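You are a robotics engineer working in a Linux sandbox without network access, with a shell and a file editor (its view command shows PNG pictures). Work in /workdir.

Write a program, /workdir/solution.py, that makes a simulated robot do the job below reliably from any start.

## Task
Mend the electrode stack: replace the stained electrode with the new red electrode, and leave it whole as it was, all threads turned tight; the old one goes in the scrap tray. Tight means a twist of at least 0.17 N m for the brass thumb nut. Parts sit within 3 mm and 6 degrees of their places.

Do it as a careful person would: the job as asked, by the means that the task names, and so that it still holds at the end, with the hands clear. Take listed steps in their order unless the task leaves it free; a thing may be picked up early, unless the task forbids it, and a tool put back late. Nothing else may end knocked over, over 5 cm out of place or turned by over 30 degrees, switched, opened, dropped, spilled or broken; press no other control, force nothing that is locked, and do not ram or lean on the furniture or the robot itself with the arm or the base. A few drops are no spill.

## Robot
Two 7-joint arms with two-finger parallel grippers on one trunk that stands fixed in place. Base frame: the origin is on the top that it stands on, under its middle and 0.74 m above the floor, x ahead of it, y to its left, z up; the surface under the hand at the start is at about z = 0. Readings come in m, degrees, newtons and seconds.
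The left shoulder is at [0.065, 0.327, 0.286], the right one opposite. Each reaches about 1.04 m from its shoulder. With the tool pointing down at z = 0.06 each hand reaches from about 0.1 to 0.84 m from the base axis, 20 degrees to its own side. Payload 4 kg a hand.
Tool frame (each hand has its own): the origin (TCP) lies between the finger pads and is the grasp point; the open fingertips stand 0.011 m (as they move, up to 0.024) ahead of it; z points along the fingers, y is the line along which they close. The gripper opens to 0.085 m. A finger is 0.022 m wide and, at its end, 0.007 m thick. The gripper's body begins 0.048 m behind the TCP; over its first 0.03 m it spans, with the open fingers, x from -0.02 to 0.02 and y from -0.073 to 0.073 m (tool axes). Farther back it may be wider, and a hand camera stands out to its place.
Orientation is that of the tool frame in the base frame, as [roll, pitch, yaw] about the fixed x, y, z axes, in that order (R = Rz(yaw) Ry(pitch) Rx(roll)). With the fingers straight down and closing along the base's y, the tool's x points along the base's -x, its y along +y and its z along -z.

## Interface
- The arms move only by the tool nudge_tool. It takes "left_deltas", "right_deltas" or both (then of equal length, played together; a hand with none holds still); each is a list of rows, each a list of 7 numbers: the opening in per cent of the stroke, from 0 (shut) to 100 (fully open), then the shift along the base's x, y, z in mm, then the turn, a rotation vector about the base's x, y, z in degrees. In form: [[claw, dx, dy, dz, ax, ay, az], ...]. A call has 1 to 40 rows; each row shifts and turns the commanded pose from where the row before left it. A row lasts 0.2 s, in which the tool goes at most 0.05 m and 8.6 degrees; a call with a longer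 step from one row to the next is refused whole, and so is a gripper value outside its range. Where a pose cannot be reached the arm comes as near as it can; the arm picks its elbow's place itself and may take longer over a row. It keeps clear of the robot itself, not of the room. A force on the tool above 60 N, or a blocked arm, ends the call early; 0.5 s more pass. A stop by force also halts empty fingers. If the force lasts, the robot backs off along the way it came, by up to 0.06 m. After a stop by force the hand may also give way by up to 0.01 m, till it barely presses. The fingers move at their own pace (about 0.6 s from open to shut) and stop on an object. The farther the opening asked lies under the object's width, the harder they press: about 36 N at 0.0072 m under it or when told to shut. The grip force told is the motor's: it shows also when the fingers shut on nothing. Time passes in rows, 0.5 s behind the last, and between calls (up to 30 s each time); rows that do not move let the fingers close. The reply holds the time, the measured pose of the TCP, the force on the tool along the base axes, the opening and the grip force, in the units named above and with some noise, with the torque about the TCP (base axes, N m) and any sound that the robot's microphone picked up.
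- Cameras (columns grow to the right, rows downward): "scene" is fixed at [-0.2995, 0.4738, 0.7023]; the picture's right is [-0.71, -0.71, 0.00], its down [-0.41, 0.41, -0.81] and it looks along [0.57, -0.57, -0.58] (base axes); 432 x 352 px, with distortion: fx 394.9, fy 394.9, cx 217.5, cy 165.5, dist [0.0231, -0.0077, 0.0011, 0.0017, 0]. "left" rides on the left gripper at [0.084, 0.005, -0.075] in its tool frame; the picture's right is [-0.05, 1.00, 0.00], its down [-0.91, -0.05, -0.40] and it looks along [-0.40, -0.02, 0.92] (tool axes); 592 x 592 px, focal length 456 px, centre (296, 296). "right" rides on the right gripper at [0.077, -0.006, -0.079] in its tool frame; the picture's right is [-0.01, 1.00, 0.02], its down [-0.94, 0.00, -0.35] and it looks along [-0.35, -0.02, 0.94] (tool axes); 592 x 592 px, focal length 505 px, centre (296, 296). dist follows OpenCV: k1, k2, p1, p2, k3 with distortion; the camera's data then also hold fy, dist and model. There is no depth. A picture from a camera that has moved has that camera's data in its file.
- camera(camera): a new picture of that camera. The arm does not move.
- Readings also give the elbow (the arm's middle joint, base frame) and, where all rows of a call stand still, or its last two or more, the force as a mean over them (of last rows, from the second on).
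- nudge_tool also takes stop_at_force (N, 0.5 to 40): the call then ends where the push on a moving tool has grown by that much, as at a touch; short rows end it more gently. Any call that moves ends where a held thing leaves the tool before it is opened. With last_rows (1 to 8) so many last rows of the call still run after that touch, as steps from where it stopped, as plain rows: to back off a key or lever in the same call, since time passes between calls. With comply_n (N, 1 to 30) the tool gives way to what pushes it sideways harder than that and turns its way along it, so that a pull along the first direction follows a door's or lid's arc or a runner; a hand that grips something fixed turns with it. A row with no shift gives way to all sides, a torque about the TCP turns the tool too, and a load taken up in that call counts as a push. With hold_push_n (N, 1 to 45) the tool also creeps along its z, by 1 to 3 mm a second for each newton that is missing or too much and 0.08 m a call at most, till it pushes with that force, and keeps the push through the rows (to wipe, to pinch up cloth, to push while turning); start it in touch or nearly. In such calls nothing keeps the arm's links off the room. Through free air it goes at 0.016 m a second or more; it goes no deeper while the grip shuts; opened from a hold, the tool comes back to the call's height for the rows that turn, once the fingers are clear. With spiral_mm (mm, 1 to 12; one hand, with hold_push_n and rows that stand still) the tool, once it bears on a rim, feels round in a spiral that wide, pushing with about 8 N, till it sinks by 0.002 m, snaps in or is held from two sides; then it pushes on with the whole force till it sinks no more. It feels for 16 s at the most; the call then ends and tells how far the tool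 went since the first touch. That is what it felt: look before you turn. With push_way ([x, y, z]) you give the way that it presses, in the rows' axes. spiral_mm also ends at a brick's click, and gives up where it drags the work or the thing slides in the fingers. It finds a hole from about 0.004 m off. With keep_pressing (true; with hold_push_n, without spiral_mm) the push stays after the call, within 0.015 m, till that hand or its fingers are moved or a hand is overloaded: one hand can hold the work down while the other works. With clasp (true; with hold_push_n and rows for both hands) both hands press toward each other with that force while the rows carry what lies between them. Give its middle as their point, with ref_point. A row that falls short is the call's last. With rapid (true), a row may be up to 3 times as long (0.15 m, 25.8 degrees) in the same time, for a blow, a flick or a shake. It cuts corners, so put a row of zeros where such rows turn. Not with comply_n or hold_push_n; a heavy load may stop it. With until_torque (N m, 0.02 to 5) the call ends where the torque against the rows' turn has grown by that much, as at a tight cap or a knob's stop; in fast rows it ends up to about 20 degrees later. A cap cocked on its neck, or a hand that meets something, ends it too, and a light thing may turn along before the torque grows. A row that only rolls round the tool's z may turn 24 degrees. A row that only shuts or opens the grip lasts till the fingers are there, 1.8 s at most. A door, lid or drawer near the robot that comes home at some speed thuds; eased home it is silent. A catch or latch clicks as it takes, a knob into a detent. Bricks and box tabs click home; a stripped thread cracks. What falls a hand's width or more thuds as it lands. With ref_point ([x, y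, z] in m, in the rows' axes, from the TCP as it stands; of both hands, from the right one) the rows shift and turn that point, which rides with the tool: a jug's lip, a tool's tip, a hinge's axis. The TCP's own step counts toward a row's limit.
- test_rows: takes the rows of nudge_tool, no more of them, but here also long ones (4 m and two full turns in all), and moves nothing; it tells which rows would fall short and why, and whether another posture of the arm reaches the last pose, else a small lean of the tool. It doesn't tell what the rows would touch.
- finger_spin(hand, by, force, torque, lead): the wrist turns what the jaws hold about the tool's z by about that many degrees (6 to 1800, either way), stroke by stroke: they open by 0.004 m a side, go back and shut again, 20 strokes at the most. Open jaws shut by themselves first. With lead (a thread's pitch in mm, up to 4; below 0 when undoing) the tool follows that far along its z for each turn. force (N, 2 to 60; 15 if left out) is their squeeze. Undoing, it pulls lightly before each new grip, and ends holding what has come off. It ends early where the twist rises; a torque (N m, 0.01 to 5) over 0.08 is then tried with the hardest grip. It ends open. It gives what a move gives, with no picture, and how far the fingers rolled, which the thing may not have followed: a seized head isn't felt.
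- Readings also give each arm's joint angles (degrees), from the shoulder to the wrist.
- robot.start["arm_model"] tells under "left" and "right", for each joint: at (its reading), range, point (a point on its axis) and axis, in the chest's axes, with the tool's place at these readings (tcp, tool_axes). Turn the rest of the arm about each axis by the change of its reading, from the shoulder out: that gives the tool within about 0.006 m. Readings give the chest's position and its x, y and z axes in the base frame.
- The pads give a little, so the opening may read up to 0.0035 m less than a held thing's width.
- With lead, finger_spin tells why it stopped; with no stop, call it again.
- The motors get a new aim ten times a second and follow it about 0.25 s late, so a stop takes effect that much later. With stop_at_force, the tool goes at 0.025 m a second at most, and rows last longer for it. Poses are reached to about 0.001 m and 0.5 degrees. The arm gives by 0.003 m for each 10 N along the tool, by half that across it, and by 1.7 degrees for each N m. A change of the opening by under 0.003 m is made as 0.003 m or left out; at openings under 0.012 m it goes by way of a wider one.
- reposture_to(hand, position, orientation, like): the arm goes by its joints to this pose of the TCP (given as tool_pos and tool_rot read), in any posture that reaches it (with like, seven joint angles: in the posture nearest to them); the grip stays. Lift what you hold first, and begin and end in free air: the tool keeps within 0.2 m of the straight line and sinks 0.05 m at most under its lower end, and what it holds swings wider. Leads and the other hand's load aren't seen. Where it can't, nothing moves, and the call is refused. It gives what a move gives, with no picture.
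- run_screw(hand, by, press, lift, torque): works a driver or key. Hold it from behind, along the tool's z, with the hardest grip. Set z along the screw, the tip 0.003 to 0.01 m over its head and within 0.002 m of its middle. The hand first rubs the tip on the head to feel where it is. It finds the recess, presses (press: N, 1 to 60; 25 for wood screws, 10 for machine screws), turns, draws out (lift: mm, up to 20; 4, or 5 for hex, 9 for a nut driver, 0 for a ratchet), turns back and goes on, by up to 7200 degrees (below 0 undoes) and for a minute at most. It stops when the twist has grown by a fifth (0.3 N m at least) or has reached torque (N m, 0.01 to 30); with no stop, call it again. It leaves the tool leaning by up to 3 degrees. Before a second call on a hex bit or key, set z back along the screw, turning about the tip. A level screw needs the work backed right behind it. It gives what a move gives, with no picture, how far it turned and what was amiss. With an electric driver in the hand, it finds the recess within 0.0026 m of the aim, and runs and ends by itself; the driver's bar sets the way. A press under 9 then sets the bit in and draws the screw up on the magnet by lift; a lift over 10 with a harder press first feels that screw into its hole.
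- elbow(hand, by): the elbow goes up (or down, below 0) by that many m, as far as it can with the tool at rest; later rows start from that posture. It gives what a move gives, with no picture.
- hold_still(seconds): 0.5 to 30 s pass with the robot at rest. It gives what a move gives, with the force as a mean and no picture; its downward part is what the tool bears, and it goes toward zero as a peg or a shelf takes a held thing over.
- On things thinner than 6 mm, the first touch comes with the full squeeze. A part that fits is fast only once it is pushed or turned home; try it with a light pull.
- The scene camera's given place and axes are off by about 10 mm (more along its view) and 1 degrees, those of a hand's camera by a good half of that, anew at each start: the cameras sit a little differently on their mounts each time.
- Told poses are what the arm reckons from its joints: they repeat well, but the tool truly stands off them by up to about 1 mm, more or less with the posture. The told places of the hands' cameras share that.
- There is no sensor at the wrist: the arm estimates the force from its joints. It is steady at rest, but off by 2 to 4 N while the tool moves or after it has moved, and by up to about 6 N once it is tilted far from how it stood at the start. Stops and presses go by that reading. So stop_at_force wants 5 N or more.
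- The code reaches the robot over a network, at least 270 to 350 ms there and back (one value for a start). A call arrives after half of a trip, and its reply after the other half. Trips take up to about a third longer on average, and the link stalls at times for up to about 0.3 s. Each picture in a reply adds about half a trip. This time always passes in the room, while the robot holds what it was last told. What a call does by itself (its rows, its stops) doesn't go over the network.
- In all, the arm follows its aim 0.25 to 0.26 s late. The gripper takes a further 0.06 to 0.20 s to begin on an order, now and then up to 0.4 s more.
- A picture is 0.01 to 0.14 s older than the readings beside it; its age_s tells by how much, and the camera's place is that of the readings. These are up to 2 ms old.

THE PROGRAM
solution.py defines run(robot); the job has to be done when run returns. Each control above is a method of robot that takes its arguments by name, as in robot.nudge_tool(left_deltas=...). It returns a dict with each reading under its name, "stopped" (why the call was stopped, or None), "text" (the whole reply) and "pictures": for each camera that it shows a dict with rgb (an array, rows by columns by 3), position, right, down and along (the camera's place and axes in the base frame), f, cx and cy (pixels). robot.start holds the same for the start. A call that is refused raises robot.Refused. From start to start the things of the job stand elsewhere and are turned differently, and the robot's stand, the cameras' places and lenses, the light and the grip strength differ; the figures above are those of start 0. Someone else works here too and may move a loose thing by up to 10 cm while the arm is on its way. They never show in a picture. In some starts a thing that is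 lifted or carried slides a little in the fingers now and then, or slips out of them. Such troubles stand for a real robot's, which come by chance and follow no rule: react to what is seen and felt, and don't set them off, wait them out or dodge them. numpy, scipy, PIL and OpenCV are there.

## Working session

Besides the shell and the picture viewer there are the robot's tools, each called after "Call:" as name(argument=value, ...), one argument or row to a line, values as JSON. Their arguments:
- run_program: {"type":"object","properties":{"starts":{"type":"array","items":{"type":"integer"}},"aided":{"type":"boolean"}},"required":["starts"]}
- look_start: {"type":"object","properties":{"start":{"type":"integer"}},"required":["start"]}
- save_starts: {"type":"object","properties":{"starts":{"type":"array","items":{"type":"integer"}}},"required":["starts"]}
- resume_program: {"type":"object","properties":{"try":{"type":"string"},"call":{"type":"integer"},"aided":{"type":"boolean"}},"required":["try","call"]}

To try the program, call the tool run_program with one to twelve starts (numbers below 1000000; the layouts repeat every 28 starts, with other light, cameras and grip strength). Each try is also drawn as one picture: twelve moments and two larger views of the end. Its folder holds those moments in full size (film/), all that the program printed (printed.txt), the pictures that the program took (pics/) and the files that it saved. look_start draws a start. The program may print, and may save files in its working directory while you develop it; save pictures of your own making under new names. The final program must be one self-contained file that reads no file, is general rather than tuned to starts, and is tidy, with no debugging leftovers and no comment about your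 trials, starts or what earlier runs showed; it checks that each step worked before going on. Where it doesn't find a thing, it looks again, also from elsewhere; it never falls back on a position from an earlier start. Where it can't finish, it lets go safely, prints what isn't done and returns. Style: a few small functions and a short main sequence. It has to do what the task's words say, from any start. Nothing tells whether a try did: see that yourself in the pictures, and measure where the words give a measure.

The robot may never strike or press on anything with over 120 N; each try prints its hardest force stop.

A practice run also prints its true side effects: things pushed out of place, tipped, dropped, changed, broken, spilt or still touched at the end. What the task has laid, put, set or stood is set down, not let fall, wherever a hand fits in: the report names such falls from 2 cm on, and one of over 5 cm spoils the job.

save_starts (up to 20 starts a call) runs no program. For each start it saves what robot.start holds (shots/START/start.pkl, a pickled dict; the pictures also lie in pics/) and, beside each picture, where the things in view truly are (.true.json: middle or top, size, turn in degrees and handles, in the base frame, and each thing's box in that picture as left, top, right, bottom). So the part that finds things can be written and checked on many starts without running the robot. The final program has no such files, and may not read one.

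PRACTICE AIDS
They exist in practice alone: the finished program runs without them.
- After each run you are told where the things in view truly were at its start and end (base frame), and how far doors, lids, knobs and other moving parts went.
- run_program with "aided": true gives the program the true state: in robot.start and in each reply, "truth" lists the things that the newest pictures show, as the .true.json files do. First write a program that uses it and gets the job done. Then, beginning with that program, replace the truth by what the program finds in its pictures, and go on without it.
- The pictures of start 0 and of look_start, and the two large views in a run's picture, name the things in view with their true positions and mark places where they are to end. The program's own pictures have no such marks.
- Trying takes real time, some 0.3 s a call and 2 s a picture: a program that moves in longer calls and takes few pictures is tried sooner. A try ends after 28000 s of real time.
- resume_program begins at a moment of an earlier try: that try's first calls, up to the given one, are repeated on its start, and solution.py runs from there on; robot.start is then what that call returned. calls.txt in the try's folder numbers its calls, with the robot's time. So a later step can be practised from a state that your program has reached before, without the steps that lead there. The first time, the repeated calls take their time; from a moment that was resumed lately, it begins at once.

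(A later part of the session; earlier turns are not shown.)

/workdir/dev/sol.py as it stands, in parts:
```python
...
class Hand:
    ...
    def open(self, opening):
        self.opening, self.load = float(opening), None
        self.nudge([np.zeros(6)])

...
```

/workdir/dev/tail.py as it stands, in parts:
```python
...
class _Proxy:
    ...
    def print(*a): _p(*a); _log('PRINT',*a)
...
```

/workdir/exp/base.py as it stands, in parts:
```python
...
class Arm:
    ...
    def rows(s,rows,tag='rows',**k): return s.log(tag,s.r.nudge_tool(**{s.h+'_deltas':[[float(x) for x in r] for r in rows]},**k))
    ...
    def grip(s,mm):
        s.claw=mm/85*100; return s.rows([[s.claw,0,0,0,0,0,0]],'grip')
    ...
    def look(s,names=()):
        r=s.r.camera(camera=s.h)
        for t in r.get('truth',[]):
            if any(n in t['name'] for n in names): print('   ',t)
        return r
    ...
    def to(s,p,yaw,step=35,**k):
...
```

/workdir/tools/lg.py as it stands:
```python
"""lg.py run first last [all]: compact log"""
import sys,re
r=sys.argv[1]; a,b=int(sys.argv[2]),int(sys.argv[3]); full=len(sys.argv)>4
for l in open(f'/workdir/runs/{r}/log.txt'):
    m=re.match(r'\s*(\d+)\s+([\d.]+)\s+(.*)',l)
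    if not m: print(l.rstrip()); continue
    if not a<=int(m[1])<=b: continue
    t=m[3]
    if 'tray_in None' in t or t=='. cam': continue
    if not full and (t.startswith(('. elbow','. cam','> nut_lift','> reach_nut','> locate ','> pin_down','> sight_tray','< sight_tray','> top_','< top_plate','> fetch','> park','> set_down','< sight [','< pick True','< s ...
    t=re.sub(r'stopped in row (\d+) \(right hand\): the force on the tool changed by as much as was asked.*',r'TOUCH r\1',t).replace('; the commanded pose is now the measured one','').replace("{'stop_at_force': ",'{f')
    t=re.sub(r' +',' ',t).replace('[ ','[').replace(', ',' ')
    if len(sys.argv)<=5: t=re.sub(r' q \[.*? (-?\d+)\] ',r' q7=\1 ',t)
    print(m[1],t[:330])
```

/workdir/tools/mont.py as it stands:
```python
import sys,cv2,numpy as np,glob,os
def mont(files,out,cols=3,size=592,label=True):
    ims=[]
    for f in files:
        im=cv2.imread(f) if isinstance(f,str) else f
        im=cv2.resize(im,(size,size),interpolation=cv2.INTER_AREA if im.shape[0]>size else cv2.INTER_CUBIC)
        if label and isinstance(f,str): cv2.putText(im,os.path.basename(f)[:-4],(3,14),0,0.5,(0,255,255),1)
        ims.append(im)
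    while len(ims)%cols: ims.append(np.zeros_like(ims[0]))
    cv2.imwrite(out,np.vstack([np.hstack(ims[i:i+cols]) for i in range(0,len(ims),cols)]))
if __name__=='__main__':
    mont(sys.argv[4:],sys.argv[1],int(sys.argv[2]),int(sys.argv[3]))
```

```bash
cd /workdir && grep -v "^left_\|^right_\|^chest\|0.325" runs/019_start20/printed.txt | head -12 | cut -c1-260; grep -h "finge\|TRUE brass\|< nut_lift" runs/018_start{0,1}/log.txt | sed 's/F \[.*\] w/w/; s/q \[.*\] e/e/' | cut -c1-200 | awk '$1>340'
```

```text
    {'name': 'brass thumb nut', 'centre': [0.318, 0.106, 0.137], 'size': [0.024, 0.024, 0.016], 'yaw': -77.0, 'tilt': 0, 'foot_top_z': [0.129, 0.145]}
spin t 354.2 [0.3181 0.1059 0.1576] [-179.9, -0.2, -95.5] F [1.6, -0.4, 0.6] T [0.15, 0.31, -0.07] w 0.0352 0.0 q [ 27  51 -63  85  47  73 169] ['fingers rolled: -170.0', 'strokes: 3']
    {'name': 'brass thumb nut', 'centre': [0.318, 0.106, 0.137], 'size': [0.024, 0.024, 0.016], 'yaw': -77.0, 'tilt': 0, 'foot_top_z': [0.129, 0.145]}
spin t 398.6 [0.3181 0.1055 0.1583] [179.9, -0.3, -93.6] F [0.2, -0.3, -0.4] T [0.11, 0.21, -0.04] w 0.0352 0.1 q [ 27  51 -63  85  46  73 171] ['fingers rolled: -360.0', 'strokes: 4']
    {'name': 'brass thumb nut', 'centre': [0.318, 0.106, 0.137], 'size': [0.024, 0.024, 0.016], 'yaw': -77.0, 'tilt': 0, 'foot_top_z': [0.129, 0.145]}
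time: 398.6
fingers rolled: -360.0
strokes: 4
grip t 400.5 [0.3181 0.1055 0.1583] [179.9, -0.3, -93.6] F [0.0, -0.3, -0.3] T [0.12, 0.2, -0.05] w 0.0236 72.7 q [ 27  51 -63  85  46  73 171] []
    {'name': 'brass thumb nut', 'centre': [0.318, 0.106, 0.137], 'size': [0.024, 0.024, 0.016], 'yaw': -77.0, 'tilt': 0, 'foot_top_z': [0.129, 0.145]}
rows t 402.3 [0.3182 0.1052 0.1614] [179.9, -0.3, -93.6] F [0.7, 0.4, -0.3] T [-0.03, 0.01, -0.19] w 0.0236 73.0 q [ 27  51 -64  85  46  74 171] []
    {'name': 'brass thumb nut', 'centre': [0.318, 0.106, 0.14], 'size': [0.024, 0.024, 0.016], 'yaw': -77.0, 'tilt': 0, 'foot_top_z': [0.132, 0.148]}
353 1068.1  . finge 0 {'by': 360, 'lead': 1.0} [0.3268 0.0949 0.156 ] [-179.7, 0.0, -97.9] w 0.0346 e0.62 fingers rolled: 360.0 strokes: 3
357 1076.0   . cam TRUE brass thumb nut [0.326, 0.095, 0.134] y-105.0 t0 z[0.127, 0.142];
357 1076.0  < nut_lift 0.0069
361 1079.7  < nut_lift 0.0063
365 1148.0  . finge 0 {'by': 1800, 'lead': 1.0, 'torque': 0.35} [0.3271 0.0945 0.1541] [179.5, 0.1, -147.7] w 0.0339 e0.60 fingers rolled: 950.0 strokes: 6
369 1157.0   . cam TRUE brass thumb nut [0.326, 0.095, 0.132] y21.0 t0 z[0.125, 0.139];
369 1157.0  < nut_lift 0.0039
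372 1223.1  . finge 0 {'by': 1800, 'lead': 1.0, 'torque': 0.35} [0.3272 0.0947 0.1518] [-179.8, 0.1, -147.8] w 0.0346 e0.59 fingers rolled: 950.0 strokes: 6
376 1232.1  < nut_lift 0.0013
380 1309.2  . finge 0 {'by': 1800, 'lead': 1.0, 'torque': 0.35} [0.3275 0.0959 0.1455] [179.7, 0.0, -107.0] w 0.0336 e0.51 fingers rolled: 702.0 strokes: 8 stopped: the twist at the wrist rose to the 
384 1317.3  < nut_lift 0.0010
406 1369.0  . finge 0 {'by': 360, 'lead': 1.0} [0.3165 0.0211 0.1564] [179.5, 0.0, -98.1] w 0.0339 e0.62 fingers rolled: 360.0 strokes: 3
410 1376.7  < nut_lift 0.0062
414 1380.4  < nut_lift 0.0063
417 1447.4  . finge 0 {'by': 1800, 'lead': 1.0, 'torque': 0.35} [0.3164 0.0208 0.1546] [-179.4, 0.4, -158.2] w 0.0326 e0.61 fingers rolled: 960.0 strokes: 6
421 1457.3   . cam TRUE brass thumb nut [0.316, 0.021, 0.132] y-143.0 t0 z[0.124, 0.139];
421 1457.3  < nut_lift 0.0036
426 1526.3  . finge 0 {'by': 1800, 'lead': 1.0, 'torque': 0.35} [0.3164 0.0203 0.151 ] [179.3, -0.1, -157.9] w 0.0326 e0.62 fingers rolled: 960.0 strokes: 6
430 1535.6  < nut_lift 0.0006
433 1600.0  . finge 0 {'by': 1800, 'lead': 1.0, 'torque': 0.35} [0.3163 0.021  0.1491] [-180.0, 0.0, -29.7] w 0.0333 e0.66 fingers rolled: 343.0 strokes: 8 stopped: the twist at the wrist rose to the 
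437 1606.3  < nut_lift 0.0004
442 1611.7  < nut_lift 0.0005
445 1626.0  . finge 0 {'by': 1800, 'lead': 1.0, 'torque': 0.35} [0.3266 0.0947 0.1491] [179.7, 0.3, 74.1] w 0.0339 e0.63 fingers rolled: 2.0 strokes: 2 stopped: the twist at the wrist rose to the torq
449 1629.7   . cam TRUE brass thumb nut [0.316, 0.021, 0.128] y49.0 t0 z[0.121, 0.136];
449 1629.7  < nut_lift 0.0010
454 1634.9  < nut_lift 0.0002
457 1673.5  . finge 0 {'by': 1800, 'lead': 1.0, 'torque': 0.35} [0.3164 0.0209 0.1495] [179.9, 0.2, -2.6] w 0.0339 e0.66 fingers rolled: 254.0 strokes: 5 stopped: the twist at the wrist rose to the to
461 1679.0  < nut_lift 0.0000
342  954.9  . finge 0 {'by': 360, 'lead': 1.0} [ 0.2665 -0.1592  0.1437] [179.7, 0.0, -92.7] w 0.0315 e0.54 fingers rolled: 360.0 strokes: 3
346  962.8  < nut_lift 0.0048
350  966.6  < nut_lift 0.0049
353 1034.2  . finge 0 {'by': 1800, 'lead': 1.0, 'torque': 0.35} [ 0.2662 -0.159   0.1397] [180.0, -0.5, 146.6] w 0.0315 e0.42 fingers rolled: 1020.0 strokes: 6
357 1045.0  < nut_lift 0.0019
362 1133.0  . finge 0 {'by': 1800, 'lead': 1.0, 'torque': 0.35} [ 0.2667 -0.1591  0.1374] [179.8, 0.1, -110.8] w 0.0315 e0.54 fingers rolled: 911.0 strokes: 8 stopped: the twist at the wrist rose to t
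366 1141.5  < nut_lift -0.0003
386 1192.7  . finge 0 {'by': 360, 'lead': 1.0} [ 0.2641 -0.2302  0.1447] [180.0, 0.3, -92.1] w 0.0315 e0.58 fingers rolled: 360.0 strokes: 3
390 1200.4   . cam TRUE brass thumb nut [0.264, -0.23, 0.122] y160.0 t0 z[0.115, 0.129];
390 1200.4  < nut_lift 0.0044
394 1204.1  < nut_lift 0.0052
398 1273.5  . finge 0 {'by': 1800, 'lead': 1.0, 'torque': 0.35} [ 0.2639 -0.2304  0.1408] [179.4, 0.1, 137.0] w 0.0315 e0.43 fingers rolled: 1030.0 strokes: 6
402 1284.6   . cam TRUE brass thumb nut [0.264, -0.23, 0.119] y-148.0 t0 z[0.112, 0.126];
402 1284.6  < nut_lift 0.0025
405 1371.5  . finge 0 {'by': 1800, 'lead': 1.0, 'torque': 0.35} [ 0.2642 -0.2301  0.1382] [-180.0, 0.7, -122.0] w 0.0315 e0.57 fingers rolled: 930.0 strokes: 8
409 1380.2  < nut_lift -0.0002
412 1398.3  . finge 0 {'by': 1800, 'lead': 1.0, 'torque': 0.35} [ 0.2642 -0.2303  0.1387] [179.9, -0.1, 88.3] w 0.0315 e0.69 fingers rolled: 38.0 strokes: 2 stopped: the twist at the wrist rose to the
416 1401.8  < nut_lift -0.0006
421 1407.7  < nut_lift -0.0001
424 1442.1  . finge 0 {'by': 1800, 'lead': 1.0, 'torque': 0.35} [ 0.2668 -0.1596  0.1385] [-179.9, -0.1, -34.1] w 0.0315 e0.61 fingers rolled: 300.0 strokes: 4 stopped: the twist at the wrist rose to 
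428 1448.7  < nut_lift -0.0005
433 1454.0  < nut_lift -0.0005
436 1470.4  . finge 0 {'by': 1800, 'lead': 1.0, 'torque': 0.35} [ 0.2646 -0.2299  0.1374] [180.0, -0.2, 60.8] w 0.0315 e0.69 fingers rolled: 19.0 strokes: 2 stopped: the twist at the wrist rose to the
440 1474.5  < nut_lift -0.0007
```

```bash
cd /workdir && python tools/lg.py 018_start1 107 117 all | cut -c1-260; n=$(grep "slipped" runs/018_start17/log.txt | head -1 | awk '{print $1}'); python tools/lg.py 018_start17 $((n-4)) $((n+1)) all | cut -c1-260;  python tools/lg.py 018_start17 $((n+1)) $((n+70)) | grep -v TOUCH | cut -c1-200; awk -v n=$n '$1>n && $1<n+50' runs/018_start17/log.txt | grep -o "yellow electrode \[[^;]*;" | head -5
```

```text
107 . nudge 1 [0.2662 -0.1953 0.1619] [-179.9 0.2 87.6] F [1.3 -1.7 0.7] w 0.0448 q7=35 e0.70
108 . nudge 1 [0.2652 -0.1943 0.1619] [180.0 0.2 87.6] F [1.6 -1.9 0.6] w 0.0448 q7=35 e0.70
109 . nudge 8 {f6} [0.2645 -0.1956 0.1238] [179.8 -0.1 87.6] F [1.6 -0.4 0.4] w 0.0448 q7=24 e0.69
110 . nudge 1 [0.2649 -0.1955 0.1241] [179.7 -0.1 87.6] F [2.4 -0.3 0.3] w 0.0279 q7=24 e0.69
111 . nudge 8 {f12} [0.266 -0.1953 0.1437] [179.7 -0.1 87.6] F [-0.1 -0.6 -1.9] w 0.0 q7=30 e0.69 stopped in row 5 (right hand): the held thing left the tool
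111 PRINT the clamp bar slipped out of the fingers
112 . nudge 1 [0.2661 -0.1952 0.1437] [179.8 -0.2 87.6] F [0.0 -0.5 -2.0] w 0.0445 q7=30 e0.69
112 > top_plate
112 > top_colour
113 . nudge 1 [0.266 -0.1959 0.1728] [179.7 -0.2 87.6] F [0.7 -1.3 -1.8] w 0.0445 q7=40 e0.70
114 . cam TRUE blue electrode [0.265 -0.195 0.092] y-92.0 t0 z[0.084 0.099]; clamp bar [0.265 -0.195 0.105] y-92.0 t0 z[0.099 0.11];
114 < top_colour grey
114 < top_plate <clamp bar None 0.0>
115 . nudge 1 [0.2661 -0.1956 0.1728] [179.8 -0.2 87.6] F [0.5 -1.2 -1.6] w 0.0445 q7=39 e0.70
116 . nudge 1 [0.2654 -0.1941 0.1617] [179.8 -0.2 87.5] F [-0.1 -2.2 1.4] w 0.0445 q7=36 e0.70
117 . nudge 1 [0.2648 -0.195 0.1621] [-179.9 0.2 87.6] F [0.4 -1.5 1.1] w 0.0445 q7=35 e0.70
157 . nudge 2 [0.2277 0.259 0.0567] [180.0 0.0 -6.0] F [2.1 -0.9 -0.8] w 0.0293 q7=-90 e0.52
157 < set_down False
157 < free_spot [[0.084 0.1 0.0063] -95.8979]
157 > set_down <yellow electrode None 0.0> [0.084 0.1 0.0063] -95.8979
158 . nudge 1 [0.2274 0.2594 0.0715] [180.0 0.0 -6.0] F [1.5 0.1 -1.1] w 0.0293 q7=-89 e0.53
159 . nudge 12 [0.0843 0.0993 0.0716] [-179.8 0.4 83.7] F [2.0 0.0 0.8] w 0.0293 q7=-35 e0.60
160 . nudge 1 [0.0837 0.1003 0.0568] [179.8 -0.1 84.2] F [0.4 0.0 -1.0] w 0.0293 q7=-37 e0.60
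161 . nudge 25 {f6} [0.0843 0.1003 0.0314] [179.8 -0.1 84.2] F [0.9 -0.3 -0.3] w 0.0 q7=-39 e0.58 stopped in row 14 (right hand): the held thing left the tool
161 ! set_down Dropped('the yellow electrode slipped out of the fingers')
161 ! park Dropped('the yellow electrode slipped out of the fingers')
161 PRINT the yellow electrode slipped out of the fingers
161 > locate <yellow electrode [0.0843 0.1003 0.0314] 0.0 fallen>
161 > pin_down <yellow electrode [0.0843 0.1003 0.0314] 0.0 fallen>
162 . nudge 6 [0.0836 0.1009 0.2187] [179.8 -0.1 84.2] F [1.8 -0.1 0.8] w 0.0 q7=-24 e0.66
166 < pin_down True <yellow electrode [0.1186 0.0923 0.0073] -84.0 fallen>
169 < top_colour brown
169 > scrap <stained electrode None 0.0>
169 > locate_tray
172 < tray_in [[0.1381 -0.1545 0.0153] 45.0000]
172 > lift_off <stained electrode None 0.0>
179 > lay_in_tray <stained electrode None 0.0>
179 < pose_in_tray P([0.1404 -0.149 0.0199] -135.0 [-13.8 5.9 0. ])
186 > is_in_tray <stained electrode [0.1381 -0.1545 0.0063] -135.0>
191 < pin_down True <stained electrode [0.1384 -0.1547 0.0119] -136.3>
191 > locate_tray
194 < tray_in [[0.1376 -0.1542 0.0153] 45.0000]
194 < is_in_tray True
194 > install <red electrode [0.2786 0.1462 0.0063] -79.1>
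194 > pick <red electrode [0.2786 0.1462 0.0063] -79.1>
199 < pin_down True <red electrode [0.2784 0.1464 0.0091] -79.2>
199 < choose_grip G(0 0 0 0 0.016)
203 < near_hole 0.0001
205 < near_hole -0.0003
207 > thread_on <red electrode [0.2784 0.1464 0.0091] -79.2> [0.2519 0.009 0.1269] 0.0534
218 . nudge 3 {'hold_push_n': 5 'spiral_mm': 4} [0.2516 0.0094 0.0677] [179.7 0.1 84.9] F [0.8 5.5 3.9] w 0.0293 q7=-4 e0.63 the right tool went since the first touch: [-0.0005 0.0 -0.0001]
220 . nudge 3 {'hold_push_n': 5 'spiral_mm': 4} [0.2519 0.0093 0.0678] [179.5 -0.2 85.2] F [-0.2 5.6 0.5] w 0.0293 q7=-4 e0.63 the right tool went since the first touch: [0.0002 -0.0001 0.0001]
222 . nudge 3 {'hold_push_n': 5 'spiral_mm': 4} [0.2527 0.0102 0.0677] [179.7 0.1 84.6] F [0.8 -1.5 0.7] w 0.0293 q7=-4 e0.63 the right tool went since the first touch: [0.0006 0.0009 0.0] stopped in 
222 < thread_on True
226 < top_colour red
226 > install <yellow electrode [0.1186 0.0923 0.0073] -84.0 fallen>
226 > pick <yellow electrode [0.1186 0.0923 0.0073] -84.0 fallen>
231 < pin_down True <yellow electrode [0.1186 0.0935 0.0094] -84.0 fallen>
231 < choose_grip G(0 -12 14 0 0.016)
yellow electrode [0.119, 0.093, -0.001] y-83.0 t0 z[-0.009, 0.007];
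```

```bash
cd /workdir && ls runs/018_start22/pics | grep png | head -20 | tr '\n' ' '; python tools/mont.py /tmp/m.png 3 480 $(ls runs/018_start22/pics/*right.png | sed -n '2,7p')
```

```text
000_left.png 000_right.png 000_scene.png 007_right.png 009_right.png 012_right.png 014_right.png 017_right.png 019_right.png 023_right.png 025_right.png 028_right.png 030_right.png 033_right.png 035_right.png 038_right.png 040_right.png 049_right.png 063_right.png 073_right.png 
```

View /tmp/m.png

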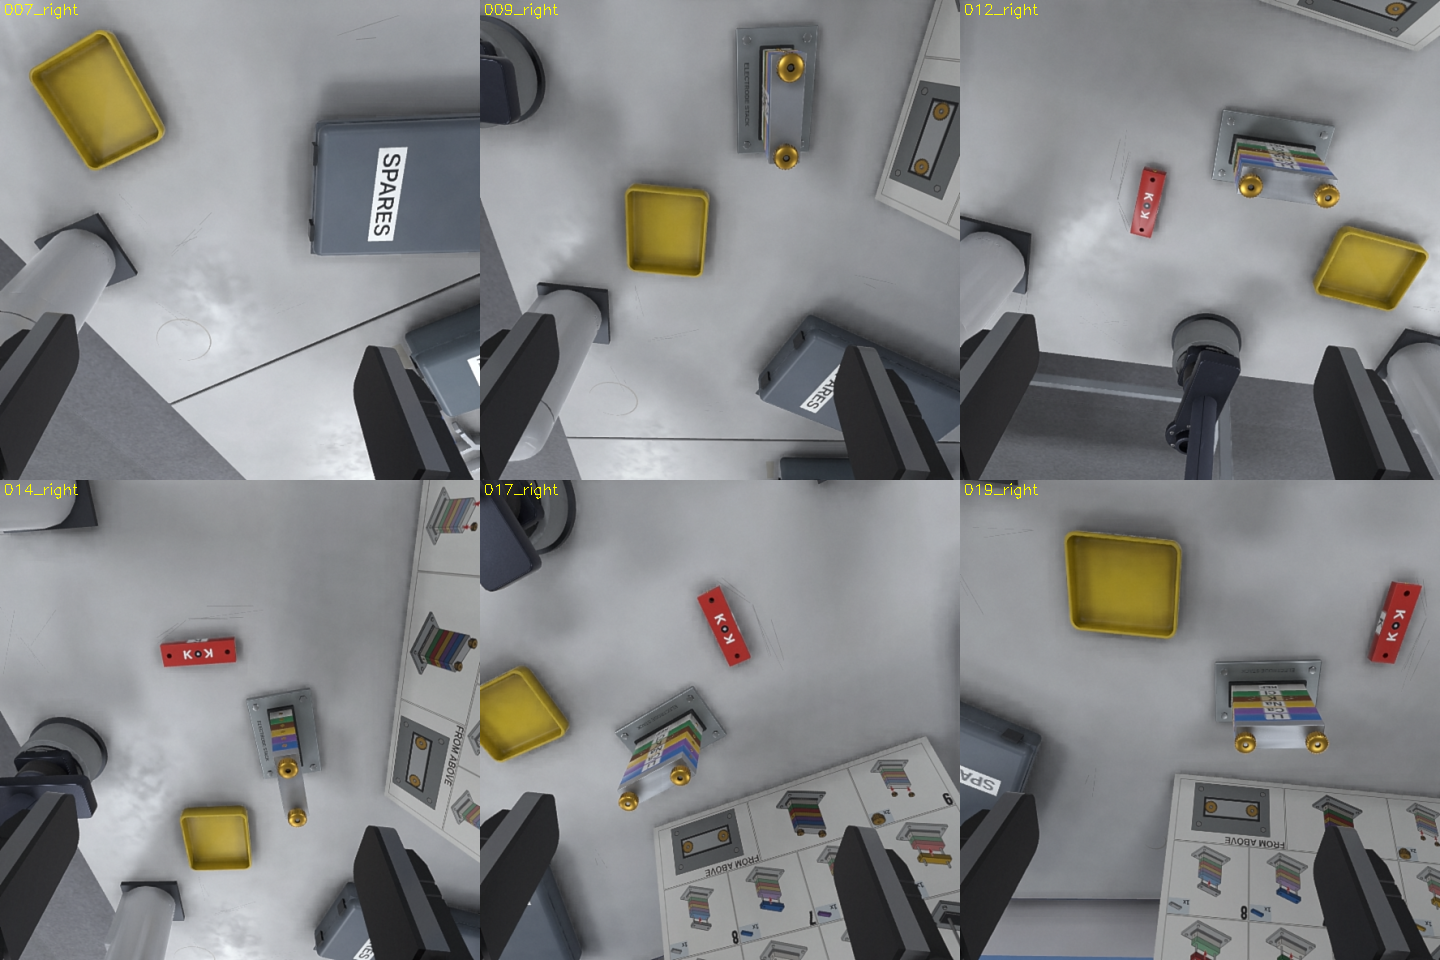

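```bash
cd /workdir && python tools/lg.py 018_start17 143 157 all | cut -c1-200;  python tools/lg.py 018_start17 199 226 all | cut -c1-260; for r in 0 1 8 9 14 15 16 17 22; do echo == $r; python tools/lg.py 018_start$r 44 999 | grep "spiral\|False\|None$\|Grip\|G(\|comply" | grep -v "G(0 0 0 0 0.016)\|G(180 0 0 0 0.016)" | cut -c1-190; done
```

```text
143 . nudge 4 [0.3555 0.1962 0.177 ] [180.0 0.3 84.2] F [1.4 0.5 -0.4] w 0.042 q7=6 e0.55
144 . nudge 7 [0.2518 0.0086 0.1765] [179.9 0.1 83.8] F [1.6 -1.1 -1.1] w 0.042 q7=0 e0.66
145 . cam TRUE purple electrode [0.357 0.196 -0.001] y-96.0 t0 z[-0.009 0.007];
145 < top_colour yellow
145 < top_plate <yellow electrode None 0.0>
145 > remove_plate <yellow electrode None 0.0>
145 > lift_off <yellow electrode None 0.0>
146 . nudge 1 [0.2516 0.0087 0.1763] [179.8 0.1 83.7] F [0.4 -1.3 -1.2] w 0.046 q7=0 e0.66
147 . nudge 1 [0.2526 0.0091 0.1658] [-179.5 -0.2 84.2] F [0.4 -0.7 -1.0] w 0.046 q7=0 e0.66
148 . nudge 18 {f6} [0.2518 0.0091 0.0793] [179.9 0.3 84.2] F [0.9 -0.5 1.3] w 0.046 q7=-9 e0.63
149 . nudge 1 [0.2521 0.0091 0.0797] [179.8 0.2 84.2] F [0.9 -0.5 1.5] w 0.0297 q7=-9 e0.63
150 . nudge 18 {f12} [0.2527 0.0097 0.164 ] [179.8 0.1 83.8] F [-1.3 -2.0 0.0] w 0.0293 q7=-1 e0.66
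150 > park <yellow electrode None 0.0>
150 < free_spot [[0.228 0.26 0.0063] -185.8979]
150 > set_down <yellow electrode None 0.0> [0.228 0.26 0.0063] -185.8979
151 . nudge 1 [0.252 0.0091 0.179 ] [179.9 0.2 83.8] F [0.5 0.3 -2.2] w 0.0293 q7=0 e0.66
152 . nudge 12 [0.2292 0.2602 0.1798] [-180.0 -0.5 -5.6] F [0.7 -1.3 0.0] w 0.0293 q7=-87 e0.56
153 . nudge 4 [0.2277 0.2601 0.056 ] [179.9 0.0 -6.1] F [1.6 0.8 -0.2] w 0.0293 q7=-90 e0.52
154 . nudge 24 {f6} [0.2272 0.2609 0.0285] [179.8 0.0 -6.1] F [1.3 -0.7 1.0] w 0.0293 q7=-90 e0.51 TOUCH r17
155 . nudge 20 {f6} [0.2285 0.2601 0.0284] [-179.9 0.0 -5.5] F [1.2 -0.5 -0.8] w 0.0293 q7=-90 e0.51 TOUCH r6
156 . nudge 20 {f6} [0.2279 0.2607 0.0283] [-179.9 0.0 -5.5] F [1.8 -0.1 -0.7] w 0.0293 q7=-90 e0.51 TOUCH r5
157 . nudge 2 [0.2277 0.259 0.0567] [180.0 0.0 -6.0] F [2.1 -0.9 -0.8] w 0.0293 q7=-90 e0.52
157 < set_down False
157 < free_spot [[0.084 0.1 0.0063] -95.8979]
157 > set_down <yellow electrode None 0.0> [0.084 0.1 0.0063] -95.8979
199 < sight [[0.2718 0.1817 0.0063] [0.2858 0.1081 0.0063]]
199 < pin_down True <red electrode [0.2784 0.1464 0.0091] -79.2>
199 < choose_grip G(0 0 0 0 0.016)
200 . nudge 1 [0.2321 0.1804 0.2204] [179.8 0.0 84.1] F [1.6 -1.3 -0.2] w 0.046 q7=-4 e0.61
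201 . nudge 3 [0.2787 0.147 0.2204] [-179.9 0.1 100.7] F [-0.1 -0.5 1.5] w 0.046 q7=17 e0.62
202 . nudge 5 [0.2779 0.1464 0.0642] [-179.9 0.1 100.7] F [0.5 -1.0 0.1] w 0.046 q7=10 e0.56
203 < near_hole 0.0001
204 . nudge 12 {f6} [0.278 0.1458 0.02 ] [-179.9 0.1 100.7] F [0.5 0.6 0.7] w 0.046 q7=8 e0.54
205 < near_hole -0.0003
206 . nudge 1 [0.2779 0.1467 0.0208] [-179.9 0.0 100.8] F [1.7 -0.5 4.5] w 0.0293 q7=8 e0.54
207 . nudge 3 [0.2784 0.1457 0.0636] [-179.9 0.0 100.7] F [2.1 1.0 -0.7] w 0.0293 q7=10 e0.56
207 < pick True
207 > thread_on <red electrode [0.2784 0.1464 0.0091] -79.2> [0.2519 0.009 0.1269] 0.0534
208 . nudge 4 [0.2786 0.1453 0.1797] [-179.9 0.0 100.7] F [0.9 -1.1 -2.2] w 0.0293 q7=15 e0.61
209 . nudge 4 [0.2517 0.0089 0.1806] [179.6 0.1 84.6] F [2.4 -1.1 -1.0] w 0.0293 q7=4 e0.67
210 . nudge 1 [0.2518 0.0101 0.1644] [-179.8 -0.3 84.1] F [1.4 -1.5 -0.9] w 0.0293 q7=4 e0.67
211 . nudge 1 [0.2522 0.0085 0.1654] [-180.0 0.2 84.1] F [0.0 -1.4 -1.3] w 0.0293 q7=3 e0.67
212 . nudge 9 {f6} [0.2525 0.0094 0.1481] [-180.0 0.2 84.1] F [2.3 0.9 -0.4] w 0.0293 q7=2 e0.66
213 . nudge 16 {f6} [0.2523 0.0094 0.1198] [-180.0 0.2 84.1] F [1.5 -1.0 0.5] w 0.0293 q7=0 e0.65 TOUCH r8
214 . nudge 40 {f6} [0.2526 0.0092 0.1042] [180.0 -0.2 84.1] F [1.6 1.3 -1.6] w 0.0293 q7=-2 e0.64 TOUCH r19
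215 . nudge 33 {f6} [0.2522 0.0094 0.0714] [179.7 0.3 84.0] F [-0.4 2.2 2.5] w 0.0293 q7=-5 e0.63
216 . nudge 8 {f6} [0.2523 0.0093 0.0677] [179.8 0.0 84.1] F [1.0 1.5 1.7] w 0.0293 q7=-5 e0.63 TOUCH r6
217 . nudge 9 {f6} [0.2522 0.0094 0.068 ] [179.7 0.3 84.1] F [1.0 0.6 2.2] w 0.0293 q7=-5 e0.63 TOUCH r5
218 . nudge 3 {'hold_push_n': 5 'spiral_mm': 4} [0.2516 0.0094 0.0677] [179.7 0.1 84.9] F [0.8 5.5 3.9] w 0.0293 q7=-4 e0.63 the right tool went since the first touch: [-0.0005 0.0 -0.0001]
219 . nudge 6 {f6} [0.2517 0.0094 0.0677] [179.7 0.1 84.9] F [0.3 -0.1 -0.6] w 0.0293 q7=-4 e0.63 TOUCH r3
220 . nudge 3 {'hold_push_n': 5 'spiral_mm': 4} [0.2519 0.0093 0.0678] [179.5 -0.2 85.2] F [-0.2 5.6 0.5] w 0.0293 q7=-4 e0.63 the right tool went since the first touch: [0.0002 -0.0001 0.0001]
221 . nudge 6 {f6} [0.252 0.0093 0.0676] [179.6 0.1 85.2] F [0.4 0.2 -0.9] w 0.0293 q7=-4 e0.63 TOUCH r3
222 . nudge 3 {'hold_push_n': 5 'spiral_mm': 4} [0.2527 0.0102 0.0677] [179.7 0.1 84.6] F [0.8 -1.5 0.7] w 0.0293 q7=-4 e0.63 the right tool went since the first touch: [0.0006 0.0009 0.0] stopped in row 3 (right hand): it sank and bears again or is held from 
222 < thread_on True
223 . nudge 1 [0.2527 0.0102 0.0676] [179.7 0.1 84.6] F [1.0 -1.0 -0.1] w 0.046 q7=-4 e0.63
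224 . nudge 5 [0.2527 0.0102 0.1647] [179.7 0.1 84.6] F [0.7 -0.8 0.3] w 0.046 q7=5 e0.67
224 > top_colour
225 . nudge 1 [0.2523 0.0104 0.177 ] [179.7 0.1 84.6] F [0.9 -0.2 0.4] w 0.046 q7=6 e0.67
226 . cam TRUE white electrode [0.252 0.01 0.014] y-96.0 t0 z[0.005 0.023]; green electrode [0.253 0.01 0.031] y-95.0 t0 z[0.023 0.038]; red electrode [0.253 0.01 0.046] y85.0 t0 z[0.038 0.054];
226 < top_colour red
226 > install <yellow electrode [0.1186 0.0923 0.0073] -84.0 fallen>
226 > fetch <yellow electrode [0.1186 0.0923 0.0073] -84.0 fallen>
226 > pick <yellow electrode [0.1186 0.0923 0.0073] -84.0 fallen>
226 > locate <yellow electrode [0.1186 0.0923 0.0073] -84.0 fallen>
226 > pin_down <yellow electrode [0.1186 0.0923 0.0073] -84.0 fallen>
== 0
44 < sight None
44 < sight None
207 < near_hole None
208 < pick False
== 1
44 < sight None
== 8
44 < sight None
44 < sight None
== 9
44 < sight None
44 < sight None
== 14
44 < sight None
186 < choose_grip G(180 -12 0 -0.015 0.016)
238 < pick False
251 < pick False
262 < pick False
273 < pick False
284 < pick False
297 < pick False
== 15
44 < sight None
44 < sight None
255 < near_hole None
256 < pick False
== 16
44 < sight None
44 < sight None
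== 17
44 < sight None
44 < sight None
157 < set_down False
218 . nudge 3 {'hold_push_n': 5 'spiral_mm': 4} [0.2516 0.0094 0.0677] [179.7 0.1 84.9] F [0.8 5.5 3.9] w 0.0293 q7=-4 e0.63 the right tool went since the first touch: [-0.0005 0.0 -0.0001]
220 . nudge 3 {'hold_push_n': 5 'spiral_mm': 4} [0.2519 0.0093 0.0678] [179.5 -0.2 85.2] F [-0.2 5.6 0.5] w 0.0293 q7=-4 e0.63 the right tool went since the first touch: [0.0002 -0.0001 0.00
222 . nudge 3 {'hold_push_n': 5 'spiral_mm': 4} [0.2527 0.0102 0.0677] [179.7 0.1 84.6] F [0.8 -1.5 0.7] w 0.0293 q7=-4 e0.63 the right tool went since the first touch: [0.0006 0.0009 0.0] s
231 < choose_grip G(0 -12 14 0 0.016)
241 < pick False
246 < choose_grip G(180 12 14 0 0.016)
366 < choose_grip G(90 -12 0 0 0.016)
385 < choose_grip G(90 0 0 0 0.016)
== 22
44 < sight None
44 < sight None
236 . nudge 3 {'hold_push_n': 5 'spiral_mm': 4} [0.311 0.0116 0.0809] [179.7 -0.3 97.3] F [-0.7 3.7 7.3] w 0.0281 q7=11 e0.61 the right tool went since the first touch: [0.0 0.0 -0.0002]
238 . nudge 3 {'hold_push_n': 5 'spiral_mm': 4} [0.3107 0.0115 0.0809] [-179.9 -0.4 96.8] F [-1.7 1.7 6.2] w 0.0281 q7=11 e0.61 the right tool went since the first touch: [-0.0001 0.0 -0.000
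240 . nudge 3 {'hold_push_n': 5 'spiral_mm': 4} [0.3106 0.0116 0.0809] [179.9 -0.3 96.6] F [3.1 -1.0 4.5] w 0.0281 q7=12 e0.61 the right tool went since the first touch: [0.0 0.0001 -0.0001]
```

```bash
cd /workdir && cat exp/base.py > solution.py; cat >> solution.py <<'E'
def run(robot):
    a=Arm(robot,'right'); a.claw=0
    N=('yellow',)
    a.look(N)
    a.rows([[0,0,0,-2,0,0,0]]*24,stop_at_force=6); a.look(N)
    a.rows([[0,0,0,-1,0,0,0]]*15,stop_at_force=15); a.look(N)
E
sed -n 150,156p runs/018_start17/calls.txt | cut -c1-150
```

```text
150 545.7 s nudge_tool
151 547.4 s nudge_tool
152 551.4 s nudge_tool
153 553.0 s nudge_tool
154 557.2 s nudge_tool
155 559.3 s nudge_tool
156 561.1 s nudge_tool
```

Call:
resume_program(
  try="runs/018_start17",
  call=153,
  aided=true,
)

```text
start 17: the program ran to its end; ended at 563 s after 5 calls; force stops 0; side effects: none; picture: runs/020_start17/film.png
truly, at the start (base frame, m): white electrode middle [0.252, 0.009, 0.014], turned -95.0 degrees; green electrode middle [0.252, 0.009, 0.031], turned -95.0 degrees; red electrode middle [0.279, 0.146, -0.001], turned 101.0 degrees; yellow electrode middle [0.252, 0.009, 0.062], turned -95.0 degrees; purple electrode middle [0.252, 0.009, 0.078], turned -95.0 degrees; blue electrode middle [0.252, 0.009, 0.093], turned -95.0 degrees; clamp bar middle [0.252, 0.009, 0.107], turned -95.0 degrees; brass thumb nut middle [0.256, 0.046, 0.121], turned -60.0 degrees; brass thumb nut middle [0.249, -0.028, 0.122], turned 132.0 degrees; stained electrode middle [0.252, 0.009, 0.046], turned -95.0 degrees; leaflet middle [0.483, -0.056, 0.124], turned -97.0 degrees; service case middle [0.472, 0.435, 0.025], turned -84.0 degrees
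truly, at the end (base frame, m): white electrode middle [0.252, 0.009, 0.014], turned -95.0 degrees; green electrode middle [0.252, 0.009, 0.031], turned -95.0 degrees; yellow electrode middle [0.237, 0.363, -0.001], turned 162.0 degrees; purple electrode middle [0.357, 0.196, -0.001], turned -96.0 degrees; blue electrode middle [0.292, -0.154, -0.001], turned -96.0 degrees; clamp bar middle [0.148, 0.165, -0.003], turned -96.0 degrees; brass thumb nut middle [0.212, 0.132, -0.001], turned -27.0 degrees; stained electrode middle [0.252, 0.009, 0.046], turned -95.0 degrees; service case middle [0.472, 0.435, 0.025], turned -84.0 degrees; leaflet middle [0.483, -0.056, 0.124], turned -97.0 degrees; scrap tray middle [0.139, -0.153, 0.004], turned -134.0 degrees
    {'name': 'yellow electrode', 'centre': [0.228, 0.26, 0.027], 'size': [0.094, 0.029, 0.016], 'yaw': 174.0, 'tilt': 0, 'foot_top_z': [0.019, 0.035]}
rows t 557.8 [0.2277 0.2607 0.0281] [179.8, 0.1, -6.1] F [0.9, -0.1, 1.5] T [-0.1, 0.18, -0.14] w 0.0293 79.7 q [ 67  59 -16  66  16  58 -90] ["stopped in row 17 (right hand): the force on the tool changed by as much as was asked; the commanded pose now lies on the row's line, as far along as the tool got"]
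    {'name': 'yellow electrode', 'centre': [0.228, 0.261, -0.001], 'size': [0.094, 0.029, 0.016], 'yaw': 174.0, 'tilt': 0, 'foot_top_z': [-0.009, 0.007]}
rows t 562.6 [0.2277 0.2615 0.0158] [-180.0, 0.0, -6.0] F [1.2, -1.1, 0.2] T [0.14, 0.29, 0.01] w 0.0 45.1 q [ 67  60 -15  66  16  56 -90] []
    {'name': 'yellow electrode', 'centre': [0.237, 0.363, -0.001], 'size': [0.094, 0.029, 0.016], 'yaw': 162.0, 'tilt': 0, 'foot_top_z': [-0.009, 0.007]}
```

```bash
cd /workdir && cat exp/base.py > solution.py; cat >> solution.py <<'E'
def rel(a,name='yellow'):
    r=a.r.camera(camera='right')
    for t in r['truth']:
        if name in t['name']: print('  REL',r['time'],np.round((np.array(t['centre'])-r['right_tool_pos'])*1000,1),t['yaw'],t['tilt'],r['right_gripper_width'],r['right_grip_force'])
def run(robot):
    a=Arm(robot,'right'); a.claw=0
    a.log=lambda tag,r: (setattr(a,'last',r),r)[1]
    rel(a)
    a.rows([[0,0,0,4.7,0,0,0]]*18,stop_at_force=12); rel(a)
    a.rows([[0,0,0,15,0,0,0]]); rel(a)
    for k in range(3):
        a.to([0.228,0.26,0.18],-186); rel(a)
        a.to([0.228,0.26,0.056],-186); rel(a)
        a.to([0.228,0.26,0.18],-186); rel(a)
        a.to([0.25,0.1,0.18],-96); rel(a)
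E
```

```text
(no output)
```

Call:
resume_program(
  try="runs/018_start17",
  call=149,
  aided=true,
)

```text
start 17: the program crashed; ended at 542 s after 1 calls; force stops 0; side effects: ion na is still touched; picture: runs/021_start17/film.png
truly, at the start (base frame, m): white electrode middle [0.252, 0.009, 0.014], turned -95.0 degrees; green electrode middle [0.252, 0.009, 0.031], turned -95.0 degrees; red electrode middle [0.279, 0.146, -0.001], turned 101.0 degrees; yellow electrode middle [0.252, 0.009, 0.062], turned -95.0 degrees; purple electrode middle [0.252, 0.009, 0.078], turned -95.0 degrees; blue electrode middle [0.252, 0.009, 0.093], turned -95.0 degrees; clamp bar middle [0.252, 0.009, 0.107], turned -95.0 degrees; brass thumb nut middle [0.256, 0.046, 0.121], turned -60.0 degrees; brass thumb nut middle [0.249, -0.028, 0.122], turned 132.0 degrees; stained electrode middle [0.252, 0.009, 0.046], turned -95.0 degrees; leaflet middle [0.483, -0.056, 0.124], turned -97.0 degrees; service case middle [0.472, 0.435, 0.025], turned -84.0 degrees
truly, at the end (base frame, m): white electrode middle [0.252, 0.009, 0.014], turned -95.0 degrees; green electrode middle [0.252, 0.009, 0.031], turned -95.0 degrees; red electrode middle [0.279, 0.146, -0.001], turned 101.0 degrees; yellow electrode middle [0.252, 0.009, 0.062], turned -95.0 degrees; purple electrode middle [0.357, 0.196, -0.001], turned -96.0 degrees; blue electrode middle [0.292, -0.154, -0.001], turned -96.0 degrees; clamp bar middle [0.148, 0.165, -0.003], turned -96.0 degrees; brass thumb nut middle [0.212, 0.132, -0.001], turned -27.0 degrees; stained electrode middle [0.252, 0.009, 0.046], turned -95.0 degrees; scrap tray middle [0.139, -0.153, 0.004], turned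 -134.0 degrees; leaflet middle [0.483, -0.056, 0.124], turned -97.0 degrees
Traceback (most recent call last):
  File "solution.py", line 69, in run
    rel(a)
    ~~~^^^
  File "solution.py", line 65, in rel
    if name in t['name']: print('  REL',r['time'],np.round((np.array(t['centre'])-r['right_tool_pos'])*1000,1),t['yaw'],t['tilt'],r['right_gripper_width'],r['right_grip_force'])
                                        ~^^^^^^^^
KeyError: 'time'
```

```bash
cd /workdir && python - <<'E'
s=open('solution.py').read()
s=s.replace("    for t in r['truth']:\n","    T=r['truth']; r=a.last\n    for t in T:\n")
open('solution.py','w').write(s)
E
cp solution.py exp/slide.py
```

```text
(no output)
```

Call:
resume_program(
  try="runs/018_start17",
  call=149,
  aided=true,
)

```text
start 17: the program ran to its end; ended at 584 s after 29 calls; force stops 0; side effects: ion na is still touched; picture: runs/022_start17/film.png
truly, at the start (base frame, m): white electrode middle [0.252, 0.009, 0.014], turned -95.0 degrees; green electrode middle [0.252, 0.009, 0.031], turned -95.0 degrees; red electrode middle [0.279, 0.146, -0.001], turned 101.0 degrees; yellow electrode middle [0.252, 0.009, 0.062], turned -95.0 degrees; purple electrode middle [0.252, 0.009, 0.078], turned -95.0 degrees; blue electrode middle [0.252, 0.009, 0.093], turned -95.0 degrees; clamp bar middle [0.252, 0.009, 0.107], turned -95.0 degrees; brass thumb nut middle [0.256, 0.046, 0.121], turned -60.0 degrees; brass thumb nut middle [0.249, -0.028, 0.122], turned 132.0 degrees; stained electrode middle [0.252, 0.009, 0.046], turned -95.0 degrees; leaflet middle [0.483, -0.056, 0.124], turned -97.0 degrees; service case middle [0.472, 0.435, 0.025], turned -84.0 degrees
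truly, at the end (base frame, m): white electrode middle [0.252, 0.009, 0.014], turned -95.0 degrees; green electrode middle [0.252, 0.009, 0.031], turned -95.0 degrees; red electrode middle [0.279, 0.146, -0.001], turned 101.0 degrees; yellow electrode middle [0.251, 0.1, 0.162], turned -96.0 degrees; purple electrode middle [0.357, 0.196, -0.001], turned -96.0 degrees; blue electrode middle [0.292, -0.154, -0.001], turned -96.0 degrees; clamp bar middle [0.148, 0.165, -0.003], turned -96.0 degrees; brass thumb nut middle [0.148, 0.069, -0.001], turned 130.0 degrees; brass thumb nut middle [0.212, 0.132, -0.001], turned -27.0 degrees; stained electrode middle [0.252, 0.009, 0.046], turned -95.0 degrees; leaflet middle [0.483, -0.056, 0.124], turned -97.0 degrees; scrap tray middle [0.139, -0.153, 0.004], turned -134.0 degrees; service case middle [0.472, 0.435, 0.025], turned -84.0 degrees
  REL 541.2 [  0.    0.  -17.7] -95.0 0 0.0297 79.3
  REL 546.3 [ -0.5   0.7 -17.5] -95.0 0 0.0297 79.7
  REL 547.8 [ -0.2   0.  -17.9] -95.0 0 0.0297 80.1
  REL 551.7 [ -0.2   0.  -17.6] 174.0 0 0.0297 79.6
  REL 553.9 [ -0.7  -0.2 -17.9] 174.0 0 0.0297 79.2
  REL 556.0 [  0.9   0.4 -18. ] 174.0 0 0.0293 79.2
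  REL 559.8 [  0.1   0.8 -18. ] -96.0 0 0.0293 79.9
  REL 563.6 [ -0.3   0.2 -18. ] 175.0 0 0.0293 79.5
  REL 565.8 [ -0.2   0.4 -17.8] 174.0 1 0.0293 79.3
  REL 568.1 [  0.   -0.1 -18.2] 174.0 0 0.0293 79.4
  REL 571.8 [  0.3   0.4 -18.4] -96.0 1 0.0293 79.7
  REL 575.6 [ -0.2   0.8 -17.7] 174.0 0 0.0293 79.9
  REL 577.7 [ -0.4  -0.4 -18.2] 174.0 0 0.0293 79.4
  REL 579.9 [  0.8   0.6 -17.7] 174.0 0 0.0293 79.7
  REL 583.6 [  0.1   0.  -17.8] -96.0 0 0.0293 79.3
```

```bash
cd /workdir && cat tools/red.py; cat tools/geo.py | head -30; python tools/red.py 2>&1 | head -60 | cut -c1-220
```

```text
import sys,re
for r in sys.argv[1:]:
    out=[];last=None
    for l in open(r+'/log.txt'):
        if l.startswith('EXC'): out.append(l.strip())
        elif l.startswith('RED'):
            m=re.match(r'RED (\w+) (\S+) (\[.*?\]) (\S+) (\S+) (\[.*?\]) (\S+) (.*)',l); tag,t,c,y,tilt,rel,w,tray=m.groups()
            rel=[float(x) for x in rel[1:-1].split()]
            if tag in('g','up','over','back'):
                if tag=='g': r0=rel; out.append('g')
                elif max(abs(a-b) for a,b in zip(rel,r0))>1.5 or int(tilt)>1: out.append(f'{tag}@{t} {rel} tilt{tilt} w{w} {c}')
            else:
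                cc=eval(c)
                if last and max(abs(a-b) for a,b in zip(cc,last))>0.003: out.append(f'MOVED {tag}@{t} {last}->{c} {y} tilt{tilt}')
                last=cc
        elif not l.rstrip().endswith('[]') and 'changed by as much' not in l: out.append(l[:12]+l[l.rindex(' ['):].strip())
    print(r,' | '.join(out))
import pickle,numpy as np,cv2
np.set_printoptions(precision=4,suppress=True,linewidth=200)
def load(r): return pickle.load(open(f'/workdir/runs/{r}/data.pkl','rb'))
def ray(p,u,v): return p['along']+p['right']*(u-p['cx'])/p['f']+p['down']*(v-p['cy'])/p['f']
def proj(p,X):
    d=np.asarray(X)-p['position']; z=d@p['along']
    return np.stack([p['cx']+p['f']*(d@p['right'])/z,p['cy']+p['f']*(d@p['down'])/z],-1)
```

```bash
cd /workdir && python tools/red.py runs/015_* runs/016_* 2>&1 | grep -v "start[0-9]* g | g | g$" | cut -c1-700
```

```text
runs/015_start2 g | g | g | g | over@145.7 [-1.0, 0.0, 20.0] tilt0 w0.0293 [0.289, 0.007, 0.176] | g
runs/015_start8 g | MOVED r3@93.8 [0.227, 0.189, 0.007]->[0.159, 0.201, 0.007] 92.0 tilt0 | g | up@99.7 [15.0, -67.0, 201.0] tilt0 w0.0 [0.159, 0.201, 0.007] | g | g | g
runs/016_start10 g | g | g | g | g
runs/016_start13 g | g | g | g | g
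runs/016_start16 MOVED r2@59.3 [0.101, 0.107, 0.003]->[0.182, 0.107, 0.003] -141.0 tilt0 | g | over@75.8 [-1.0, 0.0, 23.0] tilt0 w0.0312 [0.318, 0.013, 0.18] | back@78.2 [-1.0, -0.0, 22.0] tilt0 w0.0312 [0.182, 0.107, 0.181] | g | over@101.8 [-0.0, -0.0, 23.0] tilt0 w0.0312 [0.318, 0.013, 0.179] | back@104.0 [0.0, 0.0, 23.0] tilt0 w0.0312 [0.182, 0.108, 0.18] | g | g | up@155.5 [0.0, -0.0, 23.0] tilt0 w0.0312 [0.185, 0.107, 0.18] | over@157.8 [0.0, -0.0, 23.0] tilt0 w0.0312 [0.318, 0.014, 0.18] | back@160.1 [0.0, -0.0, 26.0] tilt0 w0.0312 [0.183, 0.108, 0.177]
runs/016_start17 g | g | g | to t 126.5 [['stopped in row 4 (right hand): the held thing left the tool; the commanded pose is now the measured one'] | up@126.5 [1.0, 0.0, 117.0] tilt0 w0.0 [0.281, 0.145, -0.001] | g | g
runs/016_start22 g | over@67.9 [1.0, -0.0, 21.0] tilt0 w0.0281 [0.311, 0.012, 0.166] | back@71.9 [-0.0, -1.0, 22.0] tilt0 w0.0281 [0.207, 0.14, 0.177] | g | g | g | g
runs/016_start23 g | g | over@105.4 [-2.0, -1.0, 19.0] tilt1 w0.0311 [0.321, -0.095, 0.178] | g | g | over@166.2 [-1.0, -1.0, 20.0] tilt0 w0.0311 [0.322, -0.094, 0.178] | g
runs/016_start27 g | g | g | up@121.2 [0.0, -1.0, 18.0] tilt0 w0.0318 [0.298, 0.204, 0.19] | g | g
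runs/016_start3 g | g | g | g | g
runs/016_start5 go t 1.9 [0.['left hand out of reach, approached as far as the arm can: row 4 (row 4: joint 6 at its end (1 is at the shoulder); short by 0.007 m and 0.0 degrees)'] | g | g | back@101.2 [1.0, 0.0, 18.0] tilt0 w0.0296 [0.337, 0.172, 0.187] | g | g | g
runs/016_start9 g | to t 77.4 [0['heard: thud', 'stopped in row 3 (right hand): the held thing left the tool; the commanded pose is now the measured one'] | MOVED after@92.6 [0.202, 0.173, 0.004]->[0.211, 0.203, 0.004] -177.0 tilt0 | g | g | g | up@166.7 [-1.0, -1.0, 22.0] tilt0 w0.0308 [0.208, 0.203, 0.182] | over@170.4 [-1.0, 0.0, 21.0] tilt0 w0.0308 [0.252, -0.006, 0.182] | back@174.1 [-1.0, 0.0, 22.0] tilt0 w0.0308 [0.209, 0.203, 0.182] | g
```

```bash
cd /workdir && cat exp/base.py > solution.py; cat >> solution.py <<'E'
def nut(a):
    return [t['yaw'] for t in a.r.camera(camera='right')['truth'] if 'nut' in t['name']]
def run(robot):
    a=Arm(robot,'right'); a.claw=40
    a.log=lambda tag,r: (setattr(a,'last',r),r)[1]
    def st(tag):
        r=a.last; print(tag,r['time'],'yaw',r['right_tool_rot'][2],'Tz',r['right_torque'][2],'w',r['right_gripper_width'],r['right_grip_force'],nut(a),(r['stopped'] or '')[:60])
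    def still(s=1.0):
        a.last=robot.hold_still(seconds=s); st('  still')
    st('start'); still()
    for rep,(n,d) in enumerate(((5,1),(10,1),(10,3),(3,15))):
        a.grip(0); st('shut')
        a.rows([[0,0,0,0,0,0,-d]]*n); st('turn %d x %d'%(n,d))
        if rep==1: still(); still(3)
        a.grip(34); st('open'); still()
    a.grip(0)
    for k in range(6):
        a.rows([[0,0,0,0,0,0,1]]*4); st('back')
    a.grip(34); st('open')
    for k in range(8):
        a.grip(0); a.rows([[0,0,0,0,0,0,-1]]*5); t=a.last['right_torque'][2]; a.grip(34); st('fwd %.2f'%(t-a.last['right_torque'][2]))
E
cp solution.py exp/twist.py
```

```text
(no output)
```

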